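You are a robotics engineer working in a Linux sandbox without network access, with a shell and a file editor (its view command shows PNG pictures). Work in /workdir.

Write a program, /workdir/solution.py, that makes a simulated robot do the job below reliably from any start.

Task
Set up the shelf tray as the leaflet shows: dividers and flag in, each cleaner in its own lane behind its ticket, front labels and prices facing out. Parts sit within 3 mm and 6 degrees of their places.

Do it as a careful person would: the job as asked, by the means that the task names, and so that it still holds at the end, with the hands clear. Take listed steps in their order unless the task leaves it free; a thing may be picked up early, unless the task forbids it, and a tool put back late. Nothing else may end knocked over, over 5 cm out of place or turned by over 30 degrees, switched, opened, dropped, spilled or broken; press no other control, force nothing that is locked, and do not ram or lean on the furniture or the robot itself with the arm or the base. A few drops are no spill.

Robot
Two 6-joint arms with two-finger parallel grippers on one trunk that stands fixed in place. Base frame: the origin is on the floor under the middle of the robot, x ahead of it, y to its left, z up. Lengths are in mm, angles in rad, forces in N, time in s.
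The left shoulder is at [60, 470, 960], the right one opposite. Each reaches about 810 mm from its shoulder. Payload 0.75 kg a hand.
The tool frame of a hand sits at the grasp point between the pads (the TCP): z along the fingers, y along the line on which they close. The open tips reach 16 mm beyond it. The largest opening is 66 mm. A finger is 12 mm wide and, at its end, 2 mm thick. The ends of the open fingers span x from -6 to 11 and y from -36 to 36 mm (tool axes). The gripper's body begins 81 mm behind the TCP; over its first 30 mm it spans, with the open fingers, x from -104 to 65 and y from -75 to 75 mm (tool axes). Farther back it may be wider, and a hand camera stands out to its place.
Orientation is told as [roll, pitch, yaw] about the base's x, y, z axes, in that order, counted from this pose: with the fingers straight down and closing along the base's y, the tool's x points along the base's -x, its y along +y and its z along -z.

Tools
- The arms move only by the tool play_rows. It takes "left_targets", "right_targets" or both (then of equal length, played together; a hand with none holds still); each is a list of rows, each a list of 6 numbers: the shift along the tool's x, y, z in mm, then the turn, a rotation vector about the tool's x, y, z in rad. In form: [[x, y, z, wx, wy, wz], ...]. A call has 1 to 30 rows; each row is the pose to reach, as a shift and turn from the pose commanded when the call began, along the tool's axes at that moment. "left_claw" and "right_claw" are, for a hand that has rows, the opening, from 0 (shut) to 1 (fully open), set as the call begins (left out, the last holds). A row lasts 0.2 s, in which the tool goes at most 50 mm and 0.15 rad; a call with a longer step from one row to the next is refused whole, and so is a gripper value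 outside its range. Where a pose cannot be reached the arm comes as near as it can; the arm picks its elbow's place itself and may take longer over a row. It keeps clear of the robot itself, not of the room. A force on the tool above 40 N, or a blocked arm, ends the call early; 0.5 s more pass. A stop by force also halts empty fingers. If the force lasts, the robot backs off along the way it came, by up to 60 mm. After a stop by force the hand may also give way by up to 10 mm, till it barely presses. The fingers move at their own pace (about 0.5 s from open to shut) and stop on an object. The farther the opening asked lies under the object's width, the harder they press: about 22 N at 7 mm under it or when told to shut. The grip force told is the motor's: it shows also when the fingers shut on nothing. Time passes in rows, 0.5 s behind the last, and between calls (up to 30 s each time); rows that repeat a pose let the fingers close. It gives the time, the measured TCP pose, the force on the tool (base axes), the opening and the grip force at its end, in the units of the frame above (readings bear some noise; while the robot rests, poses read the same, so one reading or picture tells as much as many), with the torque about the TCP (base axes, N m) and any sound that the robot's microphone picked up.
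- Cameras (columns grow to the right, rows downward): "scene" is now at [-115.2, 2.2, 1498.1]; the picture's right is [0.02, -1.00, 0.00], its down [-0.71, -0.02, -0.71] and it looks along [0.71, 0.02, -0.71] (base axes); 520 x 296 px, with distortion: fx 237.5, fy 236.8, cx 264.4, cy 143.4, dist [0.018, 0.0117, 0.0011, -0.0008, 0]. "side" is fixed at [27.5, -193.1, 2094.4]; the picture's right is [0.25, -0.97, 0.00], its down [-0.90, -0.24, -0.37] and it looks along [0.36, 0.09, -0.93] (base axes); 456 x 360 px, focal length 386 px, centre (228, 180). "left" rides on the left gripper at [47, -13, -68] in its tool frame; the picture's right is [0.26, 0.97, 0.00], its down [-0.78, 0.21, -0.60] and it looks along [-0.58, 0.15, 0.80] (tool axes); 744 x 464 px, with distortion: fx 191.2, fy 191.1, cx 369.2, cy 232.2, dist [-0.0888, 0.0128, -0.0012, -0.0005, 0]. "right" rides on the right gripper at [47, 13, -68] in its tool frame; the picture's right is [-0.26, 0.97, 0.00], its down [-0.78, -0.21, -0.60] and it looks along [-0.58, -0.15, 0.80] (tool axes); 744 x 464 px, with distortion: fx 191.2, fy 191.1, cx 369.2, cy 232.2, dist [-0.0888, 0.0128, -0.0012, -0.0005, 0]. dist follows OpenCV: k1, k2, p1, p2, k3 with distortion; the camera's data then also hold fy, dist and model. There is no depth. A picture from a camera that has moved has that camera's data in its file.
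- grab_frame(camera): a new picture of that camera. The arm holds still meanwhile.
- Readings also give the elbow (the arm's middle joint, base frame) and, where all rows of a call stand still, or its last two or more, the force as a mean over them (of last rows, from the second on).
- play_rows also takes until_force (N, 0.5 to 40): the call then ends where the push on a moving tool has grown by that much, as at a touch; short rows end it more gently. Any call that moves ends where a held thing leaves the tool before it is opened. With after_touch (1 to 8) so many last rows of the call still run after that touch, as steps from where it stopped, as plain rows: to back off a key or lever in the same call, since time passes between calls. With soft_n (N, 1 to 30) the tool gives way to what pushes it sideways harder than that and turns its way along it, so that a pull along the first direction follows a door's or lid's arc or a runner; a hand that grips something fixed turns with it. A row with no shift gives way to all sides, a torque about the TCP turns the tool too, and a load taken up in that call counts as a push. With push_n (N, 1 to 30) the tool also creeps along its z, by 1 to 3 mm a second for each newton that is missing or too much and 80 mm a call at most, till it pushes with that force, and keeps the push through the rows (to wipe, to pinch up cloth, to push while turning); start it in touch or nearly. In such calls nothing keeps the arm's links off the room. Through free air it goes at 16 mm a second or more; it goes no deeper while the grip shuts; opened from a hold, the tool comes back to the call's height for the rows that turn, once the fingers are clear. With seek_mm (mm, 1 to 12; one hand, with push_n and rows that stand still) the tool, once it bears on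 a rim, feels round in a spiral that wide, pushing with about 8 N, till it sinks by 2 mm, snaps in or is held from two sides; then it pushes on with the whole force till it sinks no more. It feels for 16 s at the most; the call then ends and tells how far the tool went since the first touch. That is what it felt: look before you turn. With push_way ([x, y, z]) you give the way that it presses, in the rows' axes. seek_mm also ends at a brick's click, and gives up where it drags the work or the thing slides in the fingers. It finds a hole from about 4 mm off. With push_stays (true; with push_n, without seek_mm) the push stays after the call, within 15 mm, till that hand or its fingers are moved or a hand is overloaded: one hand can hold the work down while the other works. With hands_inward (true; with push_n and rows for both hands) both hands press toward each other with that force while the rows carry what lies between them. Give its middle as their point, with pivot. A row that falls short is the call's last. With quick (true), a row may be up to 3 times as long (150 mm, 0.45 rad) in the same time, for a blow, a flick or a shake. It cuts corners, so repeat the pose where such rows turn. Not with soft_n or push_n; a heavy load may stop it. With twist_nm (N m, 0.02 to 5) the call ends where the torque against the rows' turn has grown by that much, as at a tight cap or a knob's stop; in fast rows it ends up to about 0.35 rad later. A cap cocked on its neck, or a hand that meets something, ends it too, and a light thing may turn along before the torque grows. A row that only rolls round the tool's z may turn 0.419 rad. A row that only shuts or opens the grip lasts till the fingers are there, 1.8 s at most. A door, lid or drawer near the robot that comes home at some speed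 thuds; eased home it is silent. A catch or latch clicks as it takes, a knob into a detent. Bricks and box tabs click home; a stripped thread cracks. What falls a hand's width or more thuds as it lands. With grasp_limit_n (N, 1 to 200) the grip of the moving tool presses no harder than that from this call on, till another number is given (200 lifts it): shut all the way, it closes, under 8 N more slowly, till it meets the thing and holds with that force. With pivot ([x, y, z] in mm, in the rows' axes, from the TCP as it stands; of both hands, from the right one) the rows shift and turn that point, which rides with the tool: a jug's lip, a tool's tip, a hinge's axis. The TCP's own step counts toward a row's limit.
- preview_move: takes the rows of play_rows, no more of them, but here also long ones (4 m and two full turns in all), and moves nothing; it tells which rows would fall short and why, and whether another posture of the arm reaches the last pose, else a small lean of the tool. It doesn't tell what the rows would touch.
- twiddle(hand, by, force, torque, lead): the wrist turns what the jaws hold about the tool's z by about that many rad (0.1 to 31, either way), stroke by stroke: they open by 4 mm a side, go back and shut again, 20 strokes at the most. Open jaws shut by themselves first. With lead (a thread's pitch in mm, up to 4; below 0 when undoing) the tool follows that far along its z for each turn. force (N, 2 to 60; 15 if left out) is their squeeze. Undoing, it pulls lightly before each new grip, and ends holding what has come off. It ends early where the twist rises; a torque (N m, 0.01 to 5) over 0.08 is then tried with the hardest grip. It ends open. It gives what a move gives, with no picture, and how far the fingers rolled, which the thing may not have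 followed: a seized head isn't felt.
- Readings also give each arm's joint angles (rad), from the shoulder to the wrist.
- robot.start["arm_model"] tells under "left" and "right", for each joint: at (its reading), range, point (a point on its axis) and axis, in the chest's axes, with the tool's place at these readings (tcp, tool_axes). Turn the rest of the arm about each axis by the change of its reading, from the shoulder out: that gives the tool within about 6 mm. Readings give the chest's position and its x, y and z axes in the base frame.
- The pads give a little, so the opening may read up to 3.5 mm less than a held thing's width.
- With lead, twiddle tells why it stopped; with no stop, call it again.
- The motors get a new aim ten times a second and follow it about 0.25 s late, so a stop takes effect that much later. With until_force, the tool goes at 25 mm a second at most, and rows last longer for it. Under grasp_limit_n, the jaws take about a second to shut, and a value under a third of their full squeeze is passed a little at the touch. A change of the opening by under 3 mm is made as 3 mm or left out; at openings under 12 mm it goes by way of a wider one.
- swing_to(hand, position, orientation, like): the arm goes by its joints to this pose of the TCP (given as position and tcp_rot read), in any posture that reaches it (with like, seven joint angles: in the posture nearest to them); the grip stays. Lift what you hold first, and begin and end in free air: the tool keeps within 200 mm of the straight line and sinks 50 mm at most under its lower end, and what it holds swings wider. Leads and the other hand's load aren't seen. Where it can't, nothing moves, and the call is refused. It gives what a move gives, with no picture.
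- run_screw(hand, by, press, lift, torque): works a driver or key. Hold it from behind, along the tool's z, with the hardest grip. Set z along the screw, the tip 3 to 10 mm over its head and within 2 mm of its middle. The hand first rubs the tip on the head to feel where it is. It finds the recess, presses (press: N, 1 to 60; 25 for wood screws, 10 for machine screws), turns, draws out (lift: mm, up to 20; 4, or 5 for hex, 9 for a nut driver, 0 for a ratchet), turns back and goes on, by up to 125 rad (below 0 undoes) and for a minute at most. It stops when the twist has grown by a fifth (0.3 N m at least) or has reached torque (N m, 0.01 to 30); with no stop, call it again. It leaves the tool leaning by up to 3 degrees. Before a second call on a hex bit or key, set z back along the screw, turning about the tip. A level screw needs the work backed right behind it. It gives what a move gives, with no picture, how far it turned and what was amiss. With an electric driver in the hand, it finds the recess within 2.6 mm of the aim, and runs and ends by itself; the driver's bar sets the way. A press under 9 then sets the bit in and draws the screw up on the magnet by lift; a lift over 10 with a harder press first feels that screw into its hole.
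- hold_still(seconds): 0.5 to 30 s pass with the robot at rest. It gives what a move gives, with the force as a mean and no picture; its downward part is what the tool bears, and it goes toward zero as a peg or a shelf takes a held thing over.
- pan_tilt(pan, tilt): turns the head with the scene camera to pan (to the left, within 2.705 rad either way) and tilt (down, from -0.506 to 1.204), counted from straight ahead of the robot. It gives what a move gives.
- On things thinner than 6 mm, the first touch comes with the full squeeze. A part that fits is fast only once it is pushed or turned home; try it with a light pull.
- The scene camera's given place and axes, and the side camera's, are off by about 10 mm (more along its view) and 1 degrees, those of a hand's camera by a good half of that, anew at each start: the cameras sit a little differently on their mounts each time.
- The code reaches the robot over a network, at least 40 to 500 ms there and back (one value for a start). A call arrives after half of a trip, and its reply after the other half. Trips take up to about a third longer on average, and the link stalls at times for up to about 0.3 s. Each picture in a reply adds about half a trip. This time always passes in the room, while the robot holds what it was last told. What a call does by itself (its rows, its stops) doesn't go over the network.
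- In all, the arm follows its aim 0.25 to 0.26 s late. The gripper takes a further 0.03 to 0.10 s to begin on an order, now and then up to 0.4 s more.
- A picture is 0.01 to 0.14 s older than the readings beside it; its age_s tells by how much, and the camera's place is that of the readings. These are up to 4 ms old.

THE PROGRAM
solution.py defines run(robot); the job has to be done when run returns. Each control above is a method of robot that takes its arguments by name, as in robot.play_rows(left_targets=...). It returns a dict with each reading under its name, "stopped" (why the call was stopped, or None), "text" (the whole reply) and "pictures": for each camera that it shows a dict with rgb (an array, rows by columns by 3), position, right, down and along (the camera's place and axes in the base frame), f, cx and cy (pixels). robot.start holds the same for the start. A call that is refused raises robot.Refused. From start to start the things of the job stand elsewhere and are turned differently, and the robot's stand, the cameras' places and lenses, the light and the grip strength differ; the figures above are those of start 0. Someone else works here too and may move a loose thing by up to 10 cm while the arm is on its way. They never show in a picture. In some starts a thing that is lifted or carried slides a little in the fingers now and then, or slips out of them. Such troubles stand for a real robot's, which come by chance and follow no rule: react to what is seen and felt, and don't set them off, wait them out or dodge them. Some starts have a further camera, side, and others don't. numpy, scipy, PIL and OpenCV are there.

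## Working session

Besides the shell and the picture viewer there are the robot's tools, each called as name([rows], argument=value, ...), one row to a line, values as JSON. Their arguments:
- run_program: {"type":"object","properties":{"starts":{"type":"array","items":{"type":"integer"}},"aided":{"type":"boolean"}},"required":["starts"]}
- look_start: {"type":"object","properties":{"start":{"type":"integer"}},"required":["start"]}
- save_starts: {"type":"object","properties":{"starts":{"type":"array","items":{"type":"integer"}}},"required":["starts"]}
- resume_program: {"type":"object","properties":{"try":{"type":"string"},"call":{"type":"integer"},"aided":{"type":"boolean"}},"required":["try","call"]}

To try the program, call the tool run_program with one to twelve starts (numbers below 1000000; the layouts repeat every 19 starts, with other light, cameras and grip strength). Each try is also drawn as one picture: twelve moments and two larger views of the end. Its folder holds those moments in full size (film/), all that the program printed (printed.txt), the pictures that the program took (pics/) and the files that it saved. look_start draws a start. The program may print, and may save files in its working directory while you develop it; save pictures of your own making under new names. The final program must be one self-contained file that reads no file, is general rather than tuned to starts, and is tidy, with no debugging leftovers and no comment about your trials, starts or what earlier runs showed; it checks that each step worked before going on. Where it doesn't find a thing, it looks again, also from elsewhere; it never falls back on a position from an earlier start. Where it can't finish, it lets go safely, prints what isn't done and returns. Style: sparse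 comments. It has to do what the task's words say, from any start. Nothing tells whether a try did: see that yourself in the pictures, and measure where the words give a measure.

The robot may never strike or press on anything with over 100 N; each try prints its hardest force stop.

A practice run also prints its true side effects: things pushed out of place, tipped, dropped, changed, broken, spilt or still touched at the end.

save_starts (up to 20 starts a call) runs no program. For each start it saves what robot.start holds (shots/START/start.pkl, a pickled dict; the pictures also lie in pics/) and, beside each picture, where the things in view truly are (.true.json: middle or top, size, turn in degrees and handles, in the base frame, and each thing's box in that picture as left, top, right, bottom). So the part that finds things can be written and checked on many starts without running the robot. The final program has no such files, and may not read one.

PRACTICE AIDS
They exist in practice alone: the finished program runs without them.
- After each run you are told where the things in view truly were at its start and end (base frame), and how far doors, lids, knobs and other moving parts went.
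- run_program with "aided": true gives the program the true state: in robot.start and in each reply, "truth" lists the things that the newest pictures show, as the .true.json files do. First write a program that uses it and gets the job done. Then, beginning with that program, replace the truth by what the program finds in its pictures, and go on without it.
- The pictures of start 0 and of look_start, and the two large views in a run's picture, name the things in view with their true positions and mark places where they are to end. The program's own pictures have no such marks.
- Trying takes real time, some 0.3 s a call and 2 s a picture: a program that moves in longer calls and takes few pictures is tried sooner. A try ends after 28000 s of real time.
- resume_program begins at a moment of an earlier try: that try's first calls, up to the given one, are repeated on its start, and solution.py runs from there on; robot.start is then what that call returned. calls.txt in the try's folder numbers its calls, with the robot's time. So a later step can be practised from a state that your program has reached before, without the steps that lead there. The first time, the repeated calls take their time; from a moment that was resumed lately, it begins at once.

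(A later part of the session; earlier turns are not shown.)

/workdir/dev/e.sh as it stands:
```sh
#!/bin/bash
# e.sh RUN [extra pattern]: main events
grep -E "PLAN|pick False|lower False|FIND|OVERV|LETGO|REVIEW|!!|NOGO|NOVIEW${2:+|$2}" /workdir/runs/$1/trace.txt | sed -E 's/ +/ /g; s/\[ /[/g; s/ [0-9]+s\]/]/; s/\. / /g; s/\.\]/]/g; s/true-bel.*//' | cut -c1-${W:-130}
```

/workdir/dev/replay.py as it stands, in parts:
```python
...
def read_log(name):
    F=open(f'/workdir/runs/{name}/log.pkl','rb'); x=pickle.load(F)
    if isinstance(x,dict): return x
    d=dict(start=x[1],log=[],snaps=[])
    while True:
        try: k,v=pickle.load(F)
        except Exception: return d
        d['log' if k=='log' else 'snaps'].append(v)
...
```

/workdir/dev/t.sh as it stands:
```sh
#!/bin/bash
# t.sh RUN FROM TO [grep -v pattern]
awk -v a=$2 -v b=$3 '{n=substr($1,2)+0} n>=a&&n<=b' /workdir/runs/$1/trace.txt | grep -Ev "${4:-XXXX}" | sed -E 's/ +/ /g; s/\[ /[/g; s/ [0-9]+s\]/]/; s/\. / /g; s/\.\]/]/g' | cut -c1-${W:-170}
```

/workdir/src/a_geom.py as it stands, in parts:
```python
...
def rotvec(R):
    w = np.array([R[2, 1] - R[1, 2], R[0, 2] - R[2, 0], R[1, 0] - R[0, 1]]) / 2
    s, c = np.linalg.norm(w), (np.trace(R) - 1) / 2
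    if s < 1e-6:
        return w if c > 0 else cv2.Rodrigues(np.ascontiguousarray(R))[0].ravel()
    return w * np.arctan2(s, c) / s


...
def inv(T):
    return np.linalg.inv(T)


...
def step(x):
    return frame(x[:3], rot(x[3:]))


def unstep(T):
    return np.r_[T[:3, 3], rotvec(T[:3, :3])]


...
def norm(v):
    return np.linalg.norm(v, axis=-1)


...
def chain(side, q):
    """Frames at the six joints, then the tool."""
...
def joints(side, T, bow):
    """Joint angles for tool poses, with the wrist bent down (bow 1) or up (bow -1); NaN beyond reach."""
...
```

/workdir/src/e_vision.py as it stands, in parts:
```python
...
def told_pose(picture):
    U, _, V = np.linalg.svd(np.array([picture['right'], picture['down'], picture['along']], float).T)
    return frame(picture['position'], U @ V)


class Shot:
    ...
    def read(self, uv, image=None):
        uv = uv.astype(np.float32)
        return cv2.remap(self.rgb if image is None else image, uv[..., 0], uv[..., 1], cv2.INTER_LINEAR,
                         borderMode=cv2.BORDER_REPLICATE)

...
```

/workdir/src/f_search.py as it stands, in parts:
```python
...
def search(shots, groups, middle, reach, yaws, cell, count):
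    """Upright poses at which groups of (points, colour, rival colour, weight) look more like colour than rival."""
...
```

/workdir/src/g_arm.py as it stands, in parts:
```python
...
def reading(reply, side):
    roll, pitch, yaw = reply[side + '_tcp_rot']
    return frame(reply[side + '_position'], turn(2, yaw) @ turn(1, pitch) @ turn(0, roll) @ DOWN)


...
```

View /workdir/tmp/a.png

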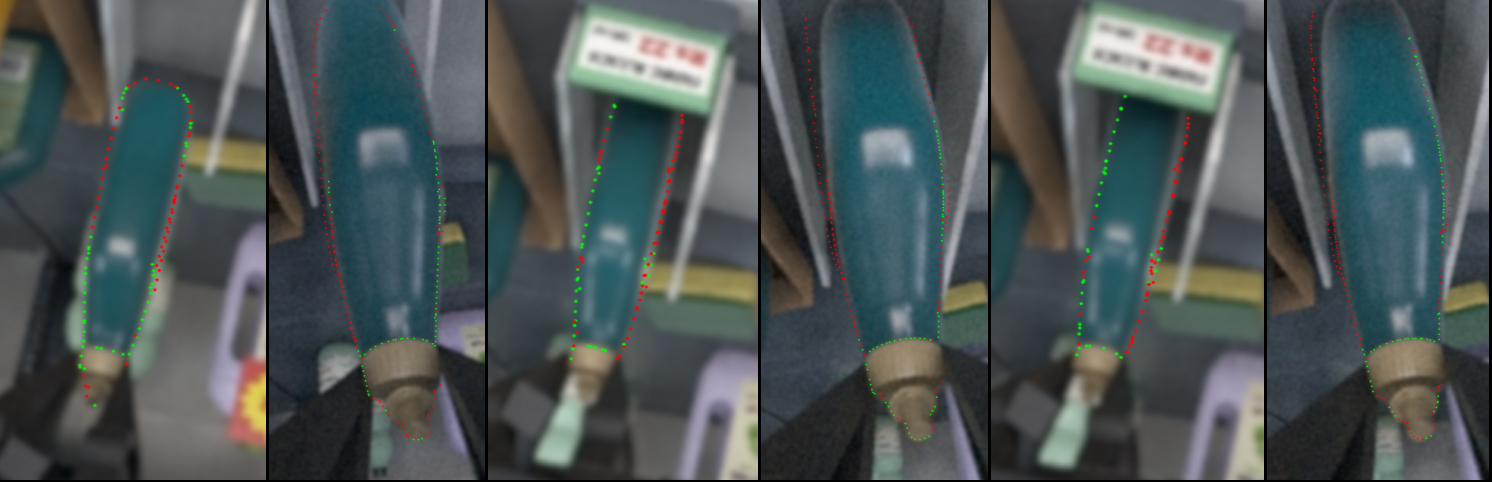

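```bash
cd /workdir && grep -h END runs/01[12]_*/trace.txt | python3 -c "
import sys,re
for l in sys.stdin:
    A=re.findall(r'array\(\[([^\]]*)\]',l); print(' | '.join(re.sub(' +','',A[k]) for k in (0,2,4,6)))
"; dev/e.sh 012_start20 | cut -c1-110 | tail -32
```

```text
0.3,-0.1,-0.2,-1.3,0.1,0.8 | 3.6,-0.6,-8.1 | 0.1,0.2,-0.1,-0.9,0.8,-2.3 | -0.1,-0.4,-8.4
2.,-0.4,0.3,-3.5,1.1,-4.5 | -2.,-2.1,6. | 0.6,-0.,-0.2,-0.5,-2.3,0.2 | 6.4,5.6,4.2
0.,-0.1,0.3,-0.5,0.6,1.4 | 4.8,-3.8,-4.1 | 0.1,0.4,-0.6,-0.9,2.4,0.3 | -2.2,2.,-7.8
-1.7,0.5,-0.3,4.2,-0.,-3.7 | -4.9,-5.6,4.3 | 0.3,0.1,-0.4,-1.2,1.5,-2.5 | -1.7,9.8,2.9
0.,0.3,-0.1,0.6,0.4,-0.9 | 3.6,-1.4,10.1 | 1.4,0.5,-0.3,-3.4,-0.2,0.9 | -5.9,-1.4,15.5
-0.1,0.1,-0.5,-0.3,0.9,-3.2 | 4.6,4.2,1.5 | 1.6,0.3,-0.5,-5.3,1.5,2.5 | 1.9,-6.5,-6.6
0.1,-0.3,0.2,-1.1,-0.8,-0.3 | -0.9,-3.6,4.9 | -1.3,-0.2,0.,2.3,0.8,-0.6 | -0.6,-1.3,16.6
-0.7,0.3,0.,1.8,-2.,-1.4 | 1.7,6.1,-3.8 | 0.1,0.3,0.,-0.5,-1.2,1.4 | 3.9,-1.,1.9
-0.6,0.1,0.,2.,-0.6,-1.3 | 2.7,7.2,4.7 | 0.7,0.3,-0.5,-1.5,-0.1,0.9 | -1.,-4.5,-21.2
-1.7,0.5,-0.3,4.2,-0.1,-3.4 | 2.2,5.7,9.6 | 0.3,0.,-0.3,-1.2,1.4,-2.4 | -2.4,4.8,3.4
2.1,-0.7,0.,-4.2,0.1,1.1 | 6.2,0.,5.1 | 0.7,-0.3,0.,-0.6,-2.4,0. | -1.7,0.7,-6.7
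-0.8,0.,-0.3,2.7,2.,3. | 0.2,0.3,-4.8 | 1.4,0.4,0.,-3.5,0.6,2.2 | -5.2,4.1,11.7
[181 p59] PLAN green ticket left [421 164 933] az-90 t36u > [419 -86 933] az-90 t36u goal 
[212 p71] PLAN purple ticket left [427 408 929] az-89 t18u > [419 13 933] az-91 t18u goal 
[245 p81] PLAN yellow ticket left [424 477 929] az-89 t12u > [420 99 933] az-91 t12u goal 
[274 p91] PLAN teal ticket left [470 416 929] az92 t24u > [420 187 933] az90 t24u goal 
[303 p101] PLAN flag left [521 472 1014] az2 t80u > [575 57 1018] az-0 t80u goal 
[338 p115] PLAN toilet cleaner right [453 -459 1025] az38 t48u > [468 27 1033] az75 t48u stand tray [-31 -43.7
[385 p131] lower False
[415 p147] PLAN toilet cleaner left [467 32 1034] az-45 t35u > [520 196 1034] az-45 t35u goal 
[444 p157] PLAN bathroom cleaner right [491 -213 1050] az-3 t48u > [466 12 1059] az30 t48u stand tray [-31 -43
[474 p169] PLAN bathroom cleaner left [466 15 1059] az-16 t48u > [518 103 1059] az-45 t48u goal 
[513 p183] PLAN bathroom cleaner left [519 100 1059] az-45 t35u > [519 102 1059] az-45 t35u goal 
[541 p193] PLAN floor cleaner right [475 -305 1062] az44 t60u > [521 13 1070] az60 t60u goal 
[594 p211] lower False
[613 p219] PLAN bleach right [460 -396 1034] az89 t35u > [528 -73 1043] az30 t35u goal 
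[644 p229] PLAN toilet cleaner right [573 -249 1025] az56 t20u > [487 -224 1026] az-56 t20u stand carton [-35 
[692 p247] PLAN toilet cleaner right [487 -227 1025] az79 t48u > [465 28 1033] az30 t48u stand tray [-31 -43.7
[732 p261] PLAN toilet cleaner left [468 31 1034] az-31 t35u > [465 195 1034] az-30 t35u goal 
[761 p271] PLAN bathroom cleaner right [543 -385 1048] az-22 t20T > [495 -230 1048] az-41 t20T stand carton [-
[812 p291] lower False
[851 p313] lower False
[886 p329] lower False
[919 p345] lower False
[957 p361] lower False
[996 p379] PLAN bathroom cleaner right [544 -386 1048] az-22 t20T > [495 -230 1048] az-41 t20T stand carton [-
[1053 p405] lower False
[1096 p429] lower False
[1125 p443] PLAN bathroom cleaner right [502 -240 1049] az94 t60u > [462 96 1058] az45 t60u goal 
[1169 p459] PLAN floor cleaner right [530 -471 1062] az27 t48u > [464 15 1071] az30 t48u goal 
[1203 p471] FIND bleach
[1205 p472] PLAN bleach right [561 -317 1034] az-9 t35u > [469 -74 1043] az45 t35u goal 
[1243 p486] REVIEWING
[1253 p490] REVIEW []
```

```bash
cd /workdir && dev/e.sh 012_start28 | cut -c1-110 | tail -20; dev/e.sh 012_start21 | cut -c1-110 | sed -n '12,22p'
```

```text
[562 p197] PLAN toilet cleaner left [377 29 1034] az-21 t20u > [391 193 1034] az-21 t20u goal 
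[590 p207] PLAN bathroom cleaner right [426 -371 1048] az-16 t20T > [358 -275 1048] az-65 t20T stand carton [-
[635 p223] lower False
[672 p237] lower False
[708 p251] lower False
[745 p265] lower False
[787 p283] PLAN bathroom cleaner right [425 -371 1048] az-16 t20T > [358 -275 1048] az-65 t20T stand carton [-
[833 p299] lower False
[867 p313] lower False
[902 p327] lower False
[933 p341] lower False
[970 p357] lower False
[1003 p371] lower False
[1036 p385] lower False
[1037 p385] LETGO
[1040 p385] PLAN floor cleaner right [424 -457 1062] az33 t48u > [369 15 1071] az24 t48u goal 
[1072 p395] FIND bleach
[1074 p396] PLAN bleach right [440 -301 1034] az-18 t20u > [365 -73 1043] az24 t20u goal 
[1120 p412] REVIEWING
[1130 p416] REVIEW [('bathroom cleaner', array([105.5, -461.6, -9.1, 0.4, 0.1, 80.3]))]
[348 p127] PLAN toilet cleaner left [449 11 1034] az-29 t35u > [467 276 1034] az60 t35u goal 
[378 p137] PLAN bathroom cleaner left [419 -114 1050] az-54 t60u > [465 187 1058] az-60 t60u goal 
[411 p151] PLAN floor cleaner right [419 -212 1062] az55 t60u > [468 95 1070] az60 t60u goal 
[430 p157] !! {'stopped': 'stopped in row 6 (right hand): the force on the tool passed its limit at 40 N (the 
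[432 p157] !! {'stopped': 'stopped in row 7 (right hand): the force on the tool passed its limit at 40 N (the 
[464 p173] PLAN floor cleaner right [428 -139 1062] az90 t60u > [468 96 1070] az60 t60u goal 
[483 p179] !! {'stopped': 'stopped in row 5 (right hand): the force on the tool passed its limit at 40 N (the 
[513 p195] PLAN bleach right [422 -308 1034] az85 t48u > [475 10 1043] az15 t48u goal 
[547 p209] PLAN toilet cleaner right [506 -139 1026] az-7 t20u > [446 -138 1026] az90 t20u stand carton [-35 1
[578 p219] PLAN toilet cleaner left [443 -136 1024] az-46 t60u > [409 274 1032] az45 t60u goal 
[616 p231] FIND bathroom cleaner
```

```bash
cd /workdir && W=125 dev/t.sh 012_start28 600 636 'face|fit.*(tray|carton)' | sed 's/true-bel.*//' ; W=150 dev/t.sh 012_start21 422 436 'face|fit.*(tray|carton)'| sed 's/true-bel.*//'
```

```text
[600 p209] grip right 0 -> 24.5
[601 p209] glide r [425.8 -370.1 1056.3] miss [-0.6 1.3 0 ] [0.2 -0.1 -0.1] F [2 0.6 -5.8] T
[602 p209] glide r [425.8 -370.1 1096.3] miss [-1.3 0.5 -0.7] [0.1 -0.3 -0 ] F [-5.8 -1.9 -7.1] T
[602 p209] pick True gap 24.5
[603 p209] go right [358 -275 1097] az-65 t20T ok [2.3 2.8 -3.2 0.7 -0.5 0.2] bow 1
[604 p210] fit L209 bathroom cleaner q=0.59 [-1.7 0.4 -0.3 0.1 0.5 -0.2]
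[605 p211] fit R210 bathroom cleaner q=0.86 [-0.2 -2 -0.2 -0.4 0.1 0.2]
[605 p211] inspect True vs place [-1.1 0.6 51.4 0.5 -0.3 0 ] sd [0.7 0.8 0.6 0.3 0.3 0.6] gap 24.5 
[606 p211] glide r [357.2 -274.2 1094.6] miss [-1.2 0.7 -1.1] [-0.1 -0.3 0.2] F [-0.4 -1 -0.3] 
[607 p211] glide r [357.2 -274.2 1073.6] miss [-0.7 0 -1.7] [-0.3 0.1 -0.4] F [6 5.8 0.1] 
[608 p211] glide r [357.2 -274.2 1058.6] miss [-0.8 -0.4 -1.3] [-0.3 -0.1 -0.3] F [6.5 6.2 0.7] 
[609 p211] glide r [357.2 -274.2 1058.2] miss [-0.6 -0.1 -0.5] [0 -0.1 -0.1] F [1.1 0.7 -5.4] 
[610 p212] fit L211 bathroom cleaner q=0.68 [0 -0.1 0 -0 -0 -0 ]
[611 p213] fit R212 bathroom cleaner q=0.79 [-0 -0.5 0 -0.2 0 0.1]
[611 p213] inspect True vs place [0.9 2.2 8.8 0.1 -0 0.2] sd [0.5 0.7 0.5 0.3 0.2 0.5] gap 24.5 
[612 p213] glide r [357.2 -274.1 1054.3] miss [-0 -0.9 1 ] [0 0.1 0.1] F [5.9 5.3 0 ] 
[613 p213] glide r [357.2 -274.1 1053.9] miss [0.1 1.8 -3.8] [-0.5 -0 0.1] F [-4.1 -3.7 -3.9] 
[614 p213] glide r [357.2 -274.1 1053.5] miss [0.9 -0.1 -1.8] [-0.3 0.1 0.2] F [6.1 5.4 -2.1] 
[615 p213] glide r [357.2 -274.1 1047.8] miss [0.1 0.1 1.6] [-0.3 0.2 0.2] F [6.8 5.4 0.6] T
[616 p214] fit L213 bathroom cleaner q=0.6 [0.1 0.1 -0.3 0 -0 -0 ]
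[617 p215] fit R214 bathroom cleaner q=0.81 [-0 -0.4 0.1 -0.1 0 0.1]
[617 p215] inspect True vs place [0.9 1.6 -0.5 -0.1 0.1 -0.2] sd [0.5 0.7 0.5 0.3 0.2 0.4] gap 24.5 
[618 p215] glide r [357.2 -274.2 1057 ] miss [0.8 0.5 0.9] [0.2 0.1 0.2] F [3.2 2.3 -5.4] T
[619 p215] glide r [357.2 -274.2 1059 ] miss [-0.3 0.5 0.3] [-0 0 -0] F [1.6 0.5 -5.2] 
[620 p216] fit L215 bathroom cleaner q=0.59 [-0.1 0 -0 -0 0 -0 ]
[621 p217] fit R216 bathroom cleaner q=0.78 [0 -0.1 0.1 -0 -0 0 ]
[621 p217] inspect True vs place [1.4 3.3 9.6 0.2 -0.1 0 ] sd [0.5 0.7 0.5 0.3 0.2 0.4] gap 24.5 
[622 p217] glide r [357.2 -274.1 1054.6] miss [0.2 0.2 0.9] [0.1 -0.1 -0.1] F [5.6 5.6 0.3] 
[623 p217] glide r [357.2 -274.1 1048.1] miss [0.8 1.2 1.1] [0.1 0.1 -0.4] F [0.9 2.3 6.4] T
[624 p218] fit L217 bathroom cleaner q=0.6 [0.1 0.1 -0.2 0 -0 -0 ]
[625 p219] fit R218 bathroom cleaner q=0.8 [-0 -0.1 0.1 -0 0 0 ]
[625 p219] inspect True vs place [2.8 2.9 -0.8 0 -0.1 0.5] sd [0.5 0.7 0.5 0.3 0.2 0.4] gap 24.5 
[626 p219] glide r [357.2 -274.2 1057.2] miss [0.4 0.9 -1 ] [0.1 0.2 -0 ] F [1.7 2 -6 ] T
[627 p219] glide r [357.2 -274.2 1059.2] miss [-0.4 0.8 0.3] [-0 0 -0.1] F [0.2 0.8 -6.2] 
[628 p220] fit L219 bathroom cleaner q=0.66 [0.1 0.2 -0.1 0.1 -0 -0 ]
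[629 p221] fit R220 bathroom cleaner q=0.78 [0 -0.1 0.1 -0 -0 0 ]
[629 p221] inspect True vs place [1.3 3.9 9.6 0.2 -0.1 0.1] sd [0.5 0.7 0.5 0.3 0.2 0.4] gap 24.5 
[630 p221] glide r [357.2 -274.2 1054.7] miss [0.3 -0 0.3] [-0 -0.1 0.3] F [4.8 5.7 0.1] 
[631 p221] glide r [357.2 -274.2 1048.2] miss [0.4 0.5 0.8] [0 0 0.1] F [0.2 1.3 3.7] T
[632 p222] fit L221 bathroom cleaner q=0.6 [0.1 0.1 -0.1 0 -0 -0 ]
[633 p223] fit R222 bathroom cleaner q=0.79 [-0 -0.1 0.1 -0 -0 0 ]
[633 p223] inspect True vs place [2.2 2.7 -1 0.1 -0.2 0.1] sd [0.5 0.7 0.5 0.3 0.2 0.3] gap 24.5 
[634 p223] glide r [357.2 -274.2 1057.3] miss [0.6 0.7 -1.5] [0.2 0.1 -0.1] F [1.3 2 -5.7] T
[635 p223] glide r [357.2 -274.2 1098.3] miss [0.1 0.1 -1.1] [0.3 -0.2 0.1] F [-4.6 -5.4 -6.8] T
[635 p223] lower False
[636 p223] go left [218 -185 1012] az-30 t65u ok [0.2 0.9 1.6 0.1 0.3 0 ] bow 1
[422 p153] glide r [418.8 -210.6 1070.4] miss [0.8 -1 -2.5] [0.2 0.5 -0 ] F [2.3 1.5 -7.3] T
[423 p153] glide r [418.8 -210.6 1110.4] miss [-0.7 0.8 -2.3] [-0.1 0.7 -0.3] F [2.1 1.6 -8.6] T
[423 p153] pick True gap 22.4
[424 p153] go right [468 96 1149] az60 t60u ok [3.1 1.1 3.3 -0.1 0.7 -0.1] bow 1
[425 p154] fit L153 floor cleaner q=0.8 JUMP [4.1 -1.7 -6.6 0.2 -1.4 1.8]
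[426 p155] fit R154 floor cleaner q=0.75 JUMP [-3.7 -0.6 1.8 -0.3 1.2 0.2]
[427 p156] fit L155 floor cleaner q=0.84 [0.9 1.1 -0.4 0.5 -0.3 0.2]
[428 p157] fit R156 floor cleaner q=0.73 [-0.1 -0.1 0 -0 0 -0 ]
[428 p157] inspect True vs place [1.5 -1.6 67 -0.2 0 2.5] sd [0.6 0.4 0.3 0.2 0.2 0.3] gap 22.2 
[429 p157] go left [312 -100 1007] az-15 t65u ok [-0 0.8 0.9 -0.1 -0.1 -0.1] bow 1
[430 p157] !! {'stopped': 'stopped in row 6 (right hand): the force on the tool passed its limit at 40 N (the readings are from after the stop); the c
[432 p157] !! {'stopped': 'stopped in row 7 (right hand): the force on the tool passed its limit at 40 N (the readings are from after the stop); the c
[434 p157] go right [429 -136 1114] az87 t60u ok [4.5 -0.3 1.3 -0.1 0.4 0.5] bow 1
[435 p158] fit L157 floor cleaner q=0.83 [6.4 8.1 -1.4 1.9 -1.4 0.1]
[436 p159] fit R158 floor cleaner q=0.67 JUMP [1.1 3.4 0.8 1.2 -0.4 0 ]
```

```bash
cd /workdir && W=125 dev/t.sh 012_start28 618 626 'face|bathroom cl' | sed 's/true-bel.*//'; python3 - <<'E'
exec(open('/workdir/dev/replay.py').read())
D=read_log('012_start28'); mount=inv(reading(D['start'],'right'))@told_pose(D['start']['pictures']['right']); out=[]
for i,(n,a,r) in enumerate(D['log']):
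    if n=='play_rows' and 'right_targets' in a: T=reading(r,'right'); k=i
    if n=='grab_frame' and a['camera']=='right' and i>20:
        P=told_pose(r['pictures']['right'])@inv(mount); d=np.r_[P[:3,3]-T[:3,3],np.degrees(rotvec(P[:3,:3]@T[:3,:3].T))]; out.append(d)
        if 600<i<640: print(i+1,k+1,d)
print(np.std(out,0),np.mean(out,0))
E
```

```text
[618 p215] glide r [357.2 -274.2 1057 ] miss [0.8 0.5 0.9] [0.2 0.1 0.2] F [3.2 2.3 -5.4] T
[619 p215] glide r [357.2 -274.2 1059 ] miss [-0.3 0.5 0.3] [-0 0 -0] F [1.6 0.5 -5.2] 
[620 p216] fit L215 carton q=0.57 [-0 -0 -0.1 0 0 -0 ]
[621 p217] fit R216 carton q=0.81 [0 0.3 -0.2 0 0 0 ]
[621 p217] inspect True vs place [1.4 3.3 9.6 0.2 -0.1 0 ] sd [0.5 0.7 0.5 0.3 0.2 0.4] gap 24.5 
[622 p217] glide r [357.2 -274.1 1054.6] miss [0.2 0.2 0.9] [0.1 -0.1 -0.1] F [5.6 5.6 0.3] 
[623 p217] glide r [357.2 -274.1 1048.1] miss [0.8 1.2 1.1] [0.1 0.1 -0.4] F [0.9 2.3 6.4] T
[624 p218] fit L217 carton q=0.57 [-0 -0 -0 0 0 -0]
[625 p219] fit R218 carton q=0.83 [0 0.1 -0.2 0 0 0 ]
[625 p219] inspect True vs place [2.8 2.9 -0.8 0 -0.1 0.5] sd [0.5 0.7 0.5 0.3 0.2 0.4] gap 24.5 
[626 p219] glide r [357.2 -274.2 1057.2] miss [0.4 0.9 -1 ] [0.1 0.2 -0 ] F [1.7 2 -6 ] T
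605 603 [ 0.32  2.18  0.1   0.23 -0.04  0.1 ]
611 609 [0.39 2.36 0.59 0.2  0.04 0.05]
617 615 [0.3  2.05 0.01 0.24 0.01 0.05]
621 619 [0.36 2.63 0.3  0.27 0.02 0.02]
625 623 [ 0.3   2.35  0.13  0.19 -0.05  0.07]
629 627 [0.14 2.56 0.37 0.24 0.04 0.02]
633 631 [-0.12  2.32  0.01  0.16 -0.08  0.15]
639 637 [ 0.25  2.58 -0.26  0.26  0.04  0.04]
[0.68 1.36 1.03 0.16 0.12 0.08] [ 0.1   1.14  0.5   0.11 -0.05  0.  ]
```

```bash
cd /workdir && cat > tmp/d2.py <<'E'
exec(open('/workdir/dev/replay.py').read())
for name in ('012_start28','012_start20','012_start22','012_start27'):
  D=read_log(name)
  for side in ('left','right'):
    mount=inv(reading(D['start'],side))@told_pose(D['start']['pictures'][side]); out=[]; Q=[]; nx=[]
    for i,(n,a,r) in enumerate(D['log']):
        if n=='play_rows' and side+'_targets' in a: T=reading(r,side); k=i; q=r[side+'_joint angles']
        if n=='grab_frame' and a['camera']==side and i>8:
            P=told_pose(r['pictures'][side])@inv(mount); d=unstep(inv(T)@P); bow=np.sign(q[5]); dq=np.degrees(joints(side,P,bow)-joints(side,T,bow))
            later=next((r2 for n2,a2,r2 in D['log'][i:i+3] if n2=='play_rows' and side+'_targets' not in a2),None)
            if later and not any(side+'_targets' in a2 for n2,a2,r2 in D['log'][i:i+3]): nx.append(np.r_[unstep(inv(T)@reading(later,side))[:3],unstep(inv(P)@reading(later,side))[:3]])
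            out.append(np.r_[d[:3],np.degrees(d[3:]),P[:3,3]-T[:3,3],dq])
    print(name,side,mount[:3,3],'\n  mean',np.mean(out,0),'\n  sd  ',np.std(out,0),'\n  later',len(nx),np.mean(nx,0),np.std(nx,0))
E
OMP_NUM_THREADS=1 python3 tmp/d2.py
```

```text
012_start28 left [ 47.81 -12.42 -68.02] 
  mean [-0.26 -0.54 -0.54  0.13 -0.04  0.04 -0.54 -0.11  0.54 -0.04 -0.02 -0.1  -0.07  0.04  0.1 ] 
  sd   [2.03 0.96 1.85 0.14 0.18 0.18 0.77 1.07 2.61 0.07 0.36 0.33 0.17 0.14 0.13] 
  later 120 [-0.09  0.02 -0.97  0.26  0.57 -0.04] [2.79 1.21 2.46 0.27 0.16 0.3 ]
012_start28 right [ 48.02  13.55 -67.68] 
  mean [-1.12 -0.8  -0.55  0.08 -0.16 -0.01  0.1   1.12  0.5   0.12  0.1  -0.21  0.    0.06  0.11] 
  sd   [1.   0.93 0.9  0.08 0.11 0.08 0.68 1.35 1.02 0.12 0.22 0.22 0.19 0.13 0.14] 
  later 40 [ 0.21 -0.34 -1.2   0.9  -0.01 -0.1 ] [1.51 1.02 1.8  0.28 0.17 0.45]
012_start20 left [ 47.68 -12.48 -67.96] 
  mean [-1.03  0.13 -1.54  0.05 -0.06  0.   -0.47  0.56  1.79 -0.01 -0.17 -0.05 -0.05  0.07  0.09] 
  sd   [3.3  1.29 2.84 0.21 0.33 0.25 0.81 1.42 4.2  0.08 0.45 0.36 0.15 0.16 0.14] 
  later 119 [-1.67  0.29 -2.32 -0.01 -0.02  0.07] [4.16 1.64 3.37 0.44 0.23 0.32]
012_start20 right [ 46.18  13.56 -67.8 ] 
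  mean [ 1.07 -1.47  0.37  0.01 -0.06  0.02  1.51  0.18 -0.47 -0.09  0.34 -0.45  0.05  0.11 -0.07] 
  sd   [1.38 1.16 1.04 0.07 0.1  0.13 1.14 1.04 1.7  0.11 0.38 0.65 0.19 0.3  0.22] 
  later 49 [ 0.52 -0.09 -0.45 -0.69  0.85 -0.96] [2.37 1.53 1.87 0.21 0.63 0.31]
012_start22 left [ 47.24 -13.15 -68.1 ] 
  mean [-0.24  0.13  0.09  0.06  0.01 -0.09  0.29 -0.23  0.32  0.07  0.06 -0.23 -0.09 -0.    0.07] 
  sd   [1.68 1.16 1.88 0.13 0.15 0.19 0.9  1.53 2.1  0.09 0.4  0.39 0.13 0.22 0.13] 
  later 75 [-0.55 -0.4  -0.6  -0.02 -0.34 -0.49] [2.11 1.39 2.3  0.23 0.2  0.26]
012_start22 right [ 48.98  11.63 -67.87] 
  mean [-0.6   1.27 -0.55  0.01 -0.01  0.08 -1.32  0.51  0.47  0.15 -0.1   0.03 -0.02  0.08  0.14] 
  sd   [0.84 0.88 0.81 0.09 0.09 0.09 0.9  0.85 0.81 0.17 0.24 0.41 0.17 0.22 0.24] 
  later 32 [ 0.79 -0.    0.68  0.97 -1.54  0.94] [1.08 1.1  1.33 0.34 0.74 0.52]
012_start27 left [ 47.92 -12.34 -67.75] 
  mean [-0.36 -0.29 -0.29 -0.03 -0.04  0.01 -0.07 -0.06  0.42 -0.   -0.01 -0.08  0.01  0.06  0.04] 
  sd   [0.55 0.66 0.68 0.11 0.08 0.08 0.49 0.77 0.7  0.09 0.2  0.22 0.1  0.13 0.14] 
  later 25 [ 0.22 -0.8  -0.12  0.45 -0.11  0.31] [0.99 1.11 1.36 0.31 0.17 0.27]
012_start27 right [ 46.67  12.95 -67.7 ] 
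  mean [ 0.46 -0.44  0.6  -0.09  0.06 -0.    0.81  0.22 -0.7  -0.12  0.18 -0.15  0.05 -0.02 -0.01] 
  sd   [1.76 1.23 1.   0.1  0.15 0.15 0.77 1.11 1.84 0.12 0.28 0.42 0.2  0.29 0.19] 
  later 44 [ 0.36  0.02  0.22 -0.39  0.32 -0.74] [2.61 1.56 1.22 0.89 0.79 0.47]
```

```bash
cd /workdir && cat > tmp/d3.py <<'E'
exec(open('/workdir/dev/replay.py').read())
for name in ('012_start28','012_start20','012_start22','012_start27'):
  D=read_log(name); L=D['log']
  for side in ('left','right'):
    M=[]; rr=[]; last=None; pic=None; prev=None
    for i,(n,a,r) in enumerate(L):
        if n=='play_rows' and side+'_targets' in a or n=='swing_to': pic=prev=None
        elif n=='grab_frame' and a['camera']==side: pic=told_pose(r['pictures'][side])
        elif n=='play_rows':
            T=reading(r,side)
            if prev is not None: rr.append(unstep(inv(prev)@T))
            prev=T
            if pic is not None: M.append(inv(T)@pic)
    M0=M[len(M)//2]; d=np.array([unstep(inv(M0)@m) for m in M]); mount=M0@step(np.median(d,0)); S=[1,1,1,57.3,57.3,57.3]
    mad=lambda x:1.48*np.median(np.abs(x-np.median(x,0)),0)
    print(name,side,mount[:3,3],np.degrees(rotvec(mount[:3,:3])),'mad',mad(d)*S,'rest',np.std(rr,0)*S)
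    small=[];big=[]
    for i,(n,a,r) in enumerate(L):
        if n=='play_rows' and side+'_targets' in a: T=reading(r,side); k=i; size=norm(a[side+'_targets'][-1][:3]); fresh=True
        if n=='grab_frame' and a['camera']==side and i>8 and fresh:
            fresh=False; P=told_pose(r['pictures'][side])@inv(mount); (small if size<45 else big).append(P[:3,3]-T[:3,3])
    print('      after small moves',np.mean(small,0),np.std(small,0),' big',np.mean(big,0),np.std(big,0),np.abs(big).max(0))
E
OMP_NUM_THREADS=1 python3 tmp/d3.py
```

```text
012_start28 left [ 47.52 -12.82 -68.03] [-31.09 -23.93  72.48] mad [0.2  0.42 0.27 0.05 0.05 0.06] rest [0.2  0.11 0.19 0.05 0.04 0.03]
      after small moves [-0.26  0.06  0.04] [0.22 0.26 0.35]  big [-0.26  0.21  0.02] [0.4  0.77 1.13] [1.48 2.88 5.52]
012_start28 right [ 47.17  13.67 -67.4 ] [-25.66 -33.38 100.87] mad [0.21 0.19 0.57 0.04 0.06 0.03] rest [0.12 0.11 0.13 0.05 0.04 0.02]
      after small moves [0.23 1.24 0.46] [0.53 0.85 0.25]  big [-0.22  0.23  0.18] [0.75 1.03 0.94] [1.78 2.45 3.02]
012_start20 left [ 47.63 -12.45 -68.06] [-31.15 -23.94  72.43] mad [0.23 0.49 0.2  0.04 0.04 0.04] rest [0.31 0.13 0.25 0.06 0.04 0.03]
      after small moves [-0.15  0.11  0.14] [0.21 0.19 0.31]  big [-0.28  0.25  0.62] [0.49 0.86 1.88] [ 2.16  3.33 10.52]
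012_start20 right [ 46.86  12.83 -66.82] [-25.67 -33.34 100.81] mad [0.76 0.31 0.35 0.04 0.04 0.04] rest [0.18 0.11 0.15 0.05 0.03 0.03]
      after small moves [0.92 0.5  0.75] [0.57 0.59 0.57]  big [0.32 0.25 0.18] [0.75 0.89 1.53] [2.18 2.8  6.21]
012_start22 left [ 47.19 -12.84 -67.68] [-31.13 -23.96  72.42] mad [0.2  0.2  0.24 0.04 0.04 0.04] rest [0.17 0.11 0.18 0.05 0.04 0.03]
      after small moves [-0.02 -0.22  0.22] [0.33 0.27 0.3 ]  big [-0.15 -0.18  0.5 ] [0.57 1.1  1.11] [1.55 3.39 5.24]
012_start22 right [ 48.07  13.21 -68.65] [-25.67 -33.35 100.82] mad [1.1  0.47 0.53 0.06 0.05 0.03] rest [0.11 0.1  0.1  0.05 0.03 0.02]
      after small moves [-0.66 -0.48 -0.37] [0.46 0.6  0.38]  big [-0.59 -0.45 -0.53] [0.51 0.79 0.55] [1.77 1.76 2.95]
012_start27 left [ 47.47 -12.39 -68.05] [-31.13 -23.91  72.39] mad [0.21 0.41 0.2  0.03 0.06 0.05] rest [0.1  0.09 0.13 0.05 0.03 0.02]
      after small moves [-0.12  0.21 -0.01] [0.23 0.24 0.26]  big [-0.07  0.03 -0.  ] [0.4  0.61 0.47] [1.53 1.85 1.56]
012_start27 right [ 47.1   12.48 -67.  ] [-25.66 -33.32 100.78] mad [0.53 0.35 0.31 0.04 0.06 0.05] rest [0.62 0.51 0.63 0.1  0.05 0.16]
      after small moves [ 0.58 -0.02  0.61] [0.46 0.53 0.64]  big [0.42 0.26 0.1 ] [0.5  0.85 1.13] [2.36 2.38 3.99]
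```

```bash
cd /workdir && cat > tmp/d4.py <<'E'
exec(open('/workdir/dev/replay.py').read())
for name in ('012_start28','012_start20','012_start22','012_start27'):
  D=read_log(name); L=D['log']
  for side in ('left','right'):
    S=[]; pic=None
    for i,(n,a,r) in enumerate(L):
        if n=='play_rows' and side+'_targets' in a: pic=None; T=reading(r,side); q=r[side+'_joint angles']; fresh=norm(a[side+'_targets'][-1][:3])<30
        elif n=='grab_frame' and a['camera']==side and i>8:
            pic=told_pose(r['pictures'][side])
            if fresh: S.append((T,pic,q)); fresh=False
        elif n=='play_rows' and pic is not None: S.append((reading(r,side),pic,r[side+'_joint angles'])); pic=None
    A=np.vstack([np.c_[T[:3,:3],np.eye(3)] for T,p,q in S]); y=np.concatenate([p[:3,3]-T[:3,3] for T,p,q in S]); c=np.linalg.lstsq(A,y,rcond=None)[0]
    c0=np.linalg.lstsq(A[:,:3],y,rcond=None)[0]
    print(name,side,len(S),'mount',c[:3],'base',c[3:],'res',np.std(y-A@c).round(2),'| mount only',np.std(y-A[:,:3]@c0).round(2))
    F=[chain(side,np.delete(q,2))[-1] for T,p,q in S] 
E
OMP_NUM_THREADS=1 python3 tmp/d4.py
```

```text
012_start28 left 160 mount [ 47.53 -12.54 -67.69] base [-0.44 -0.05  0.18] res 0.25 | mount only 0.28
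012_start28 right 166 mount [ 47.54  12.55 -67.74] base [-0.38  1.17  0.09] res 0.18 | mount only 0.59
012_start20 left 178 mount [ 47.61 -12.57 -67.71] base [-0.27  0.29  0.21] res 0.31 | mount only 0.34
012_start20 right 166 mount [ 47.56  12.54 -67.74] base [0.92 0.89 0.1 ] res 0.22 | mount only 0.4
012_start22 left 106 mount [ 47.56 -12.61 -67.74] base [ 0.07 -0.37  0.27] res 0.2 | mount only 0.25
012_start22 right 110 mount [ 47.56  12.55 -67.81] base [-1.47 -0.52  0.06] res 0.2 | mount only 0.53
012_start27 left 74 mount [ 47.54 -12.6  -67.66] base [-0.21  0.33  0.17] res 0.3 | mount only 0.35
012_start27 right 68 mount [ 47.08  12.62 -68.09] base [ 0.95  0.43 -0.45] res 0.49 | mount only 0.58
```

```bash
cd /workdir && grep -h -A1 "robot's body" runs/012_*/trace.txt | grep -v '^--' | sed -E 's/ +/ /g' | cut -c1-200 | sed -E "s/\{.*row ([0-9]+):/row \1/" | head; grep -h -A2 "joint . \|joint ., " runs/012_*/trace.txt | sed -E 's/ +/ /g' | cut -c1-260 | head -5; cat runs/01[12]_*/trace.txt | grep -E ' go (left|right)' | grep ' ok ' | python3 -c "
import sys,re,numpy as np
R=[]
for l in sys.stdin:
    m=re.search(r'go (\w+) \[([^\]]*)\] az(-?\d+) t(\d+)',l); p=np.array(m[2].replace('.',' ').split(),float); a,t=np.radians([float(m[3]),float(m[4])]); w=p-200*np.array([np.cos(a)*np.sin(t),np.sin(a)*np.sin(t),-np.cos(t)]); R.append((w[0],m[1],p,w.round()))
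for r in sorted(R,key=lambda r:r[0])[:8]: print(r[1:])
"; grep -h 'FLIP\|bow -1' runs/012_*/trace.txt | sed -E 's/ +/ /g' | cut -c1-110 | head -6
```

```text
[694 p253 1229s] !! row 3 the arm would meet the robot's body; short by 35.0 mm and 0.0 rad)"}
[696 p253 1235s] go right [ 391. -350. 1088.] az15 t35u ok [-0.9 -1.7 -0.5 -0.2 0. 0. ] bow 1
[939 p349 1718s] !! row 9 the arm would meet the robot's body; short by 26.0 mm and 0.052 rad)"}
[941 p349 1721s] go left [ 92. -142. 968.] az-15 t80u ok [ 0. 0.1 1.5 -0.1 -0.3 0.4] bow 1
[942 p349 1724s] !! row 8 the arm would meet the robot's body; short by 27.0 mm and 0.0 rad)"}
[944 p349 1726s] !! row 1 the arm would meet the robot's body; short by 9.0 mm and 0.017 rad)"}
[946 p349 1728s] !! row 1 the arm would meet the robot's body; short by 7.0 mm and 0.017 rad)"}
[947 p349 1728s] go left [ 225. 520. 1210.] az10 t25u NOGO [ 337. -553.9 5.7 19.4 -54.1 17.4] bow 1
[2792 p815 5235s] !! {'left hand out of reach, approached as far as the arm can': 'row 9 (row 9: joint 4, 6 at its end (1 is at the shoulder); short by 21.0 mm and 0.105 rad)'}
[2793 p815 5236s] go left [ 464. 612. 1043.] az10 t85u NOGO [-27.5 78.9 -15.8 -21.3 6.6 -4.5] bow 1
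[2793 p815 5236s] pick False gap 39.8
('right', array([  26.,   44., 1069.]), array([-149.,   -3., 1154.]))
('right', array([ 44., 105., 996.]), array([-146.,   54., 1031.]))
('right', array([  55.,   31., 1075.]), array([-120.,  -16., 1160.]))
('right', array([  66.,   19., 1019.]), array([-115.,   19., 1104.]))
('left', array([  92., -142.,  968.]), array([ -98.,  -91., 1003.]))
('right', array([  80.,   45., 1019.]), array([ -95.,   -2., 1104.]))
('right', array([  80.,   45., 1019.]), array([ -95.,   -2., 1104.]))
('right', array([  81.,   45., 1069.]), array([ -94.,   -2., 1154.]))
[305 p101 575s] go left [ 451. 469. 1024.] az2 t80u ok [ 0.4 -0.8 0.8 0.2 0. 0. ] bow -1
[316 p103 599s] go left [ 575. 57. 1077.] az-0 t80u ok [-1. -0.1 -0.3 0.1 0.1 -0.1] bow -1
[304 p99 520s] go left [ 410. 415. 1025.] az-0 t75u ok [ 1.3 1.3 -0.3 -0.1 0.1 -0.2] bow -1
[315 p101 543s] go left [ 546. -30. 1077.] az-4 t75u ok [-9. 1.1 -3.9 0. -0.3 -0.6] bow -1
```

```bash
cd /workdir && ls && wc -l src/*.py && cat build.sh
```

```text
build.sh
dev
pics
runs
shots
solution.py
src
start0
tmp
  142 src/a_geom.py
  111 src/b_solid.py
  123 src/c_models.py
   90 src/d_filter.py
  245 src/e_vision.py
   91 src/f_search.py
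  240 src/g_arm.py
  210 src/h_world.py
  115 src/i_plan.py
  388 src/j_job.py
 1755 total
#!/bin/bash
# build.sh [final | extra.py ...]
cd /workdir; cat src/[a-z]_*.py > solution.py
if [ "$1" != final ]; then cat dev/trace.py "$@" >> solution.py; fi
python3 -c "compile(open('/workdir/solution.py').read(),'s','exec')" && wc -l solution.py
```

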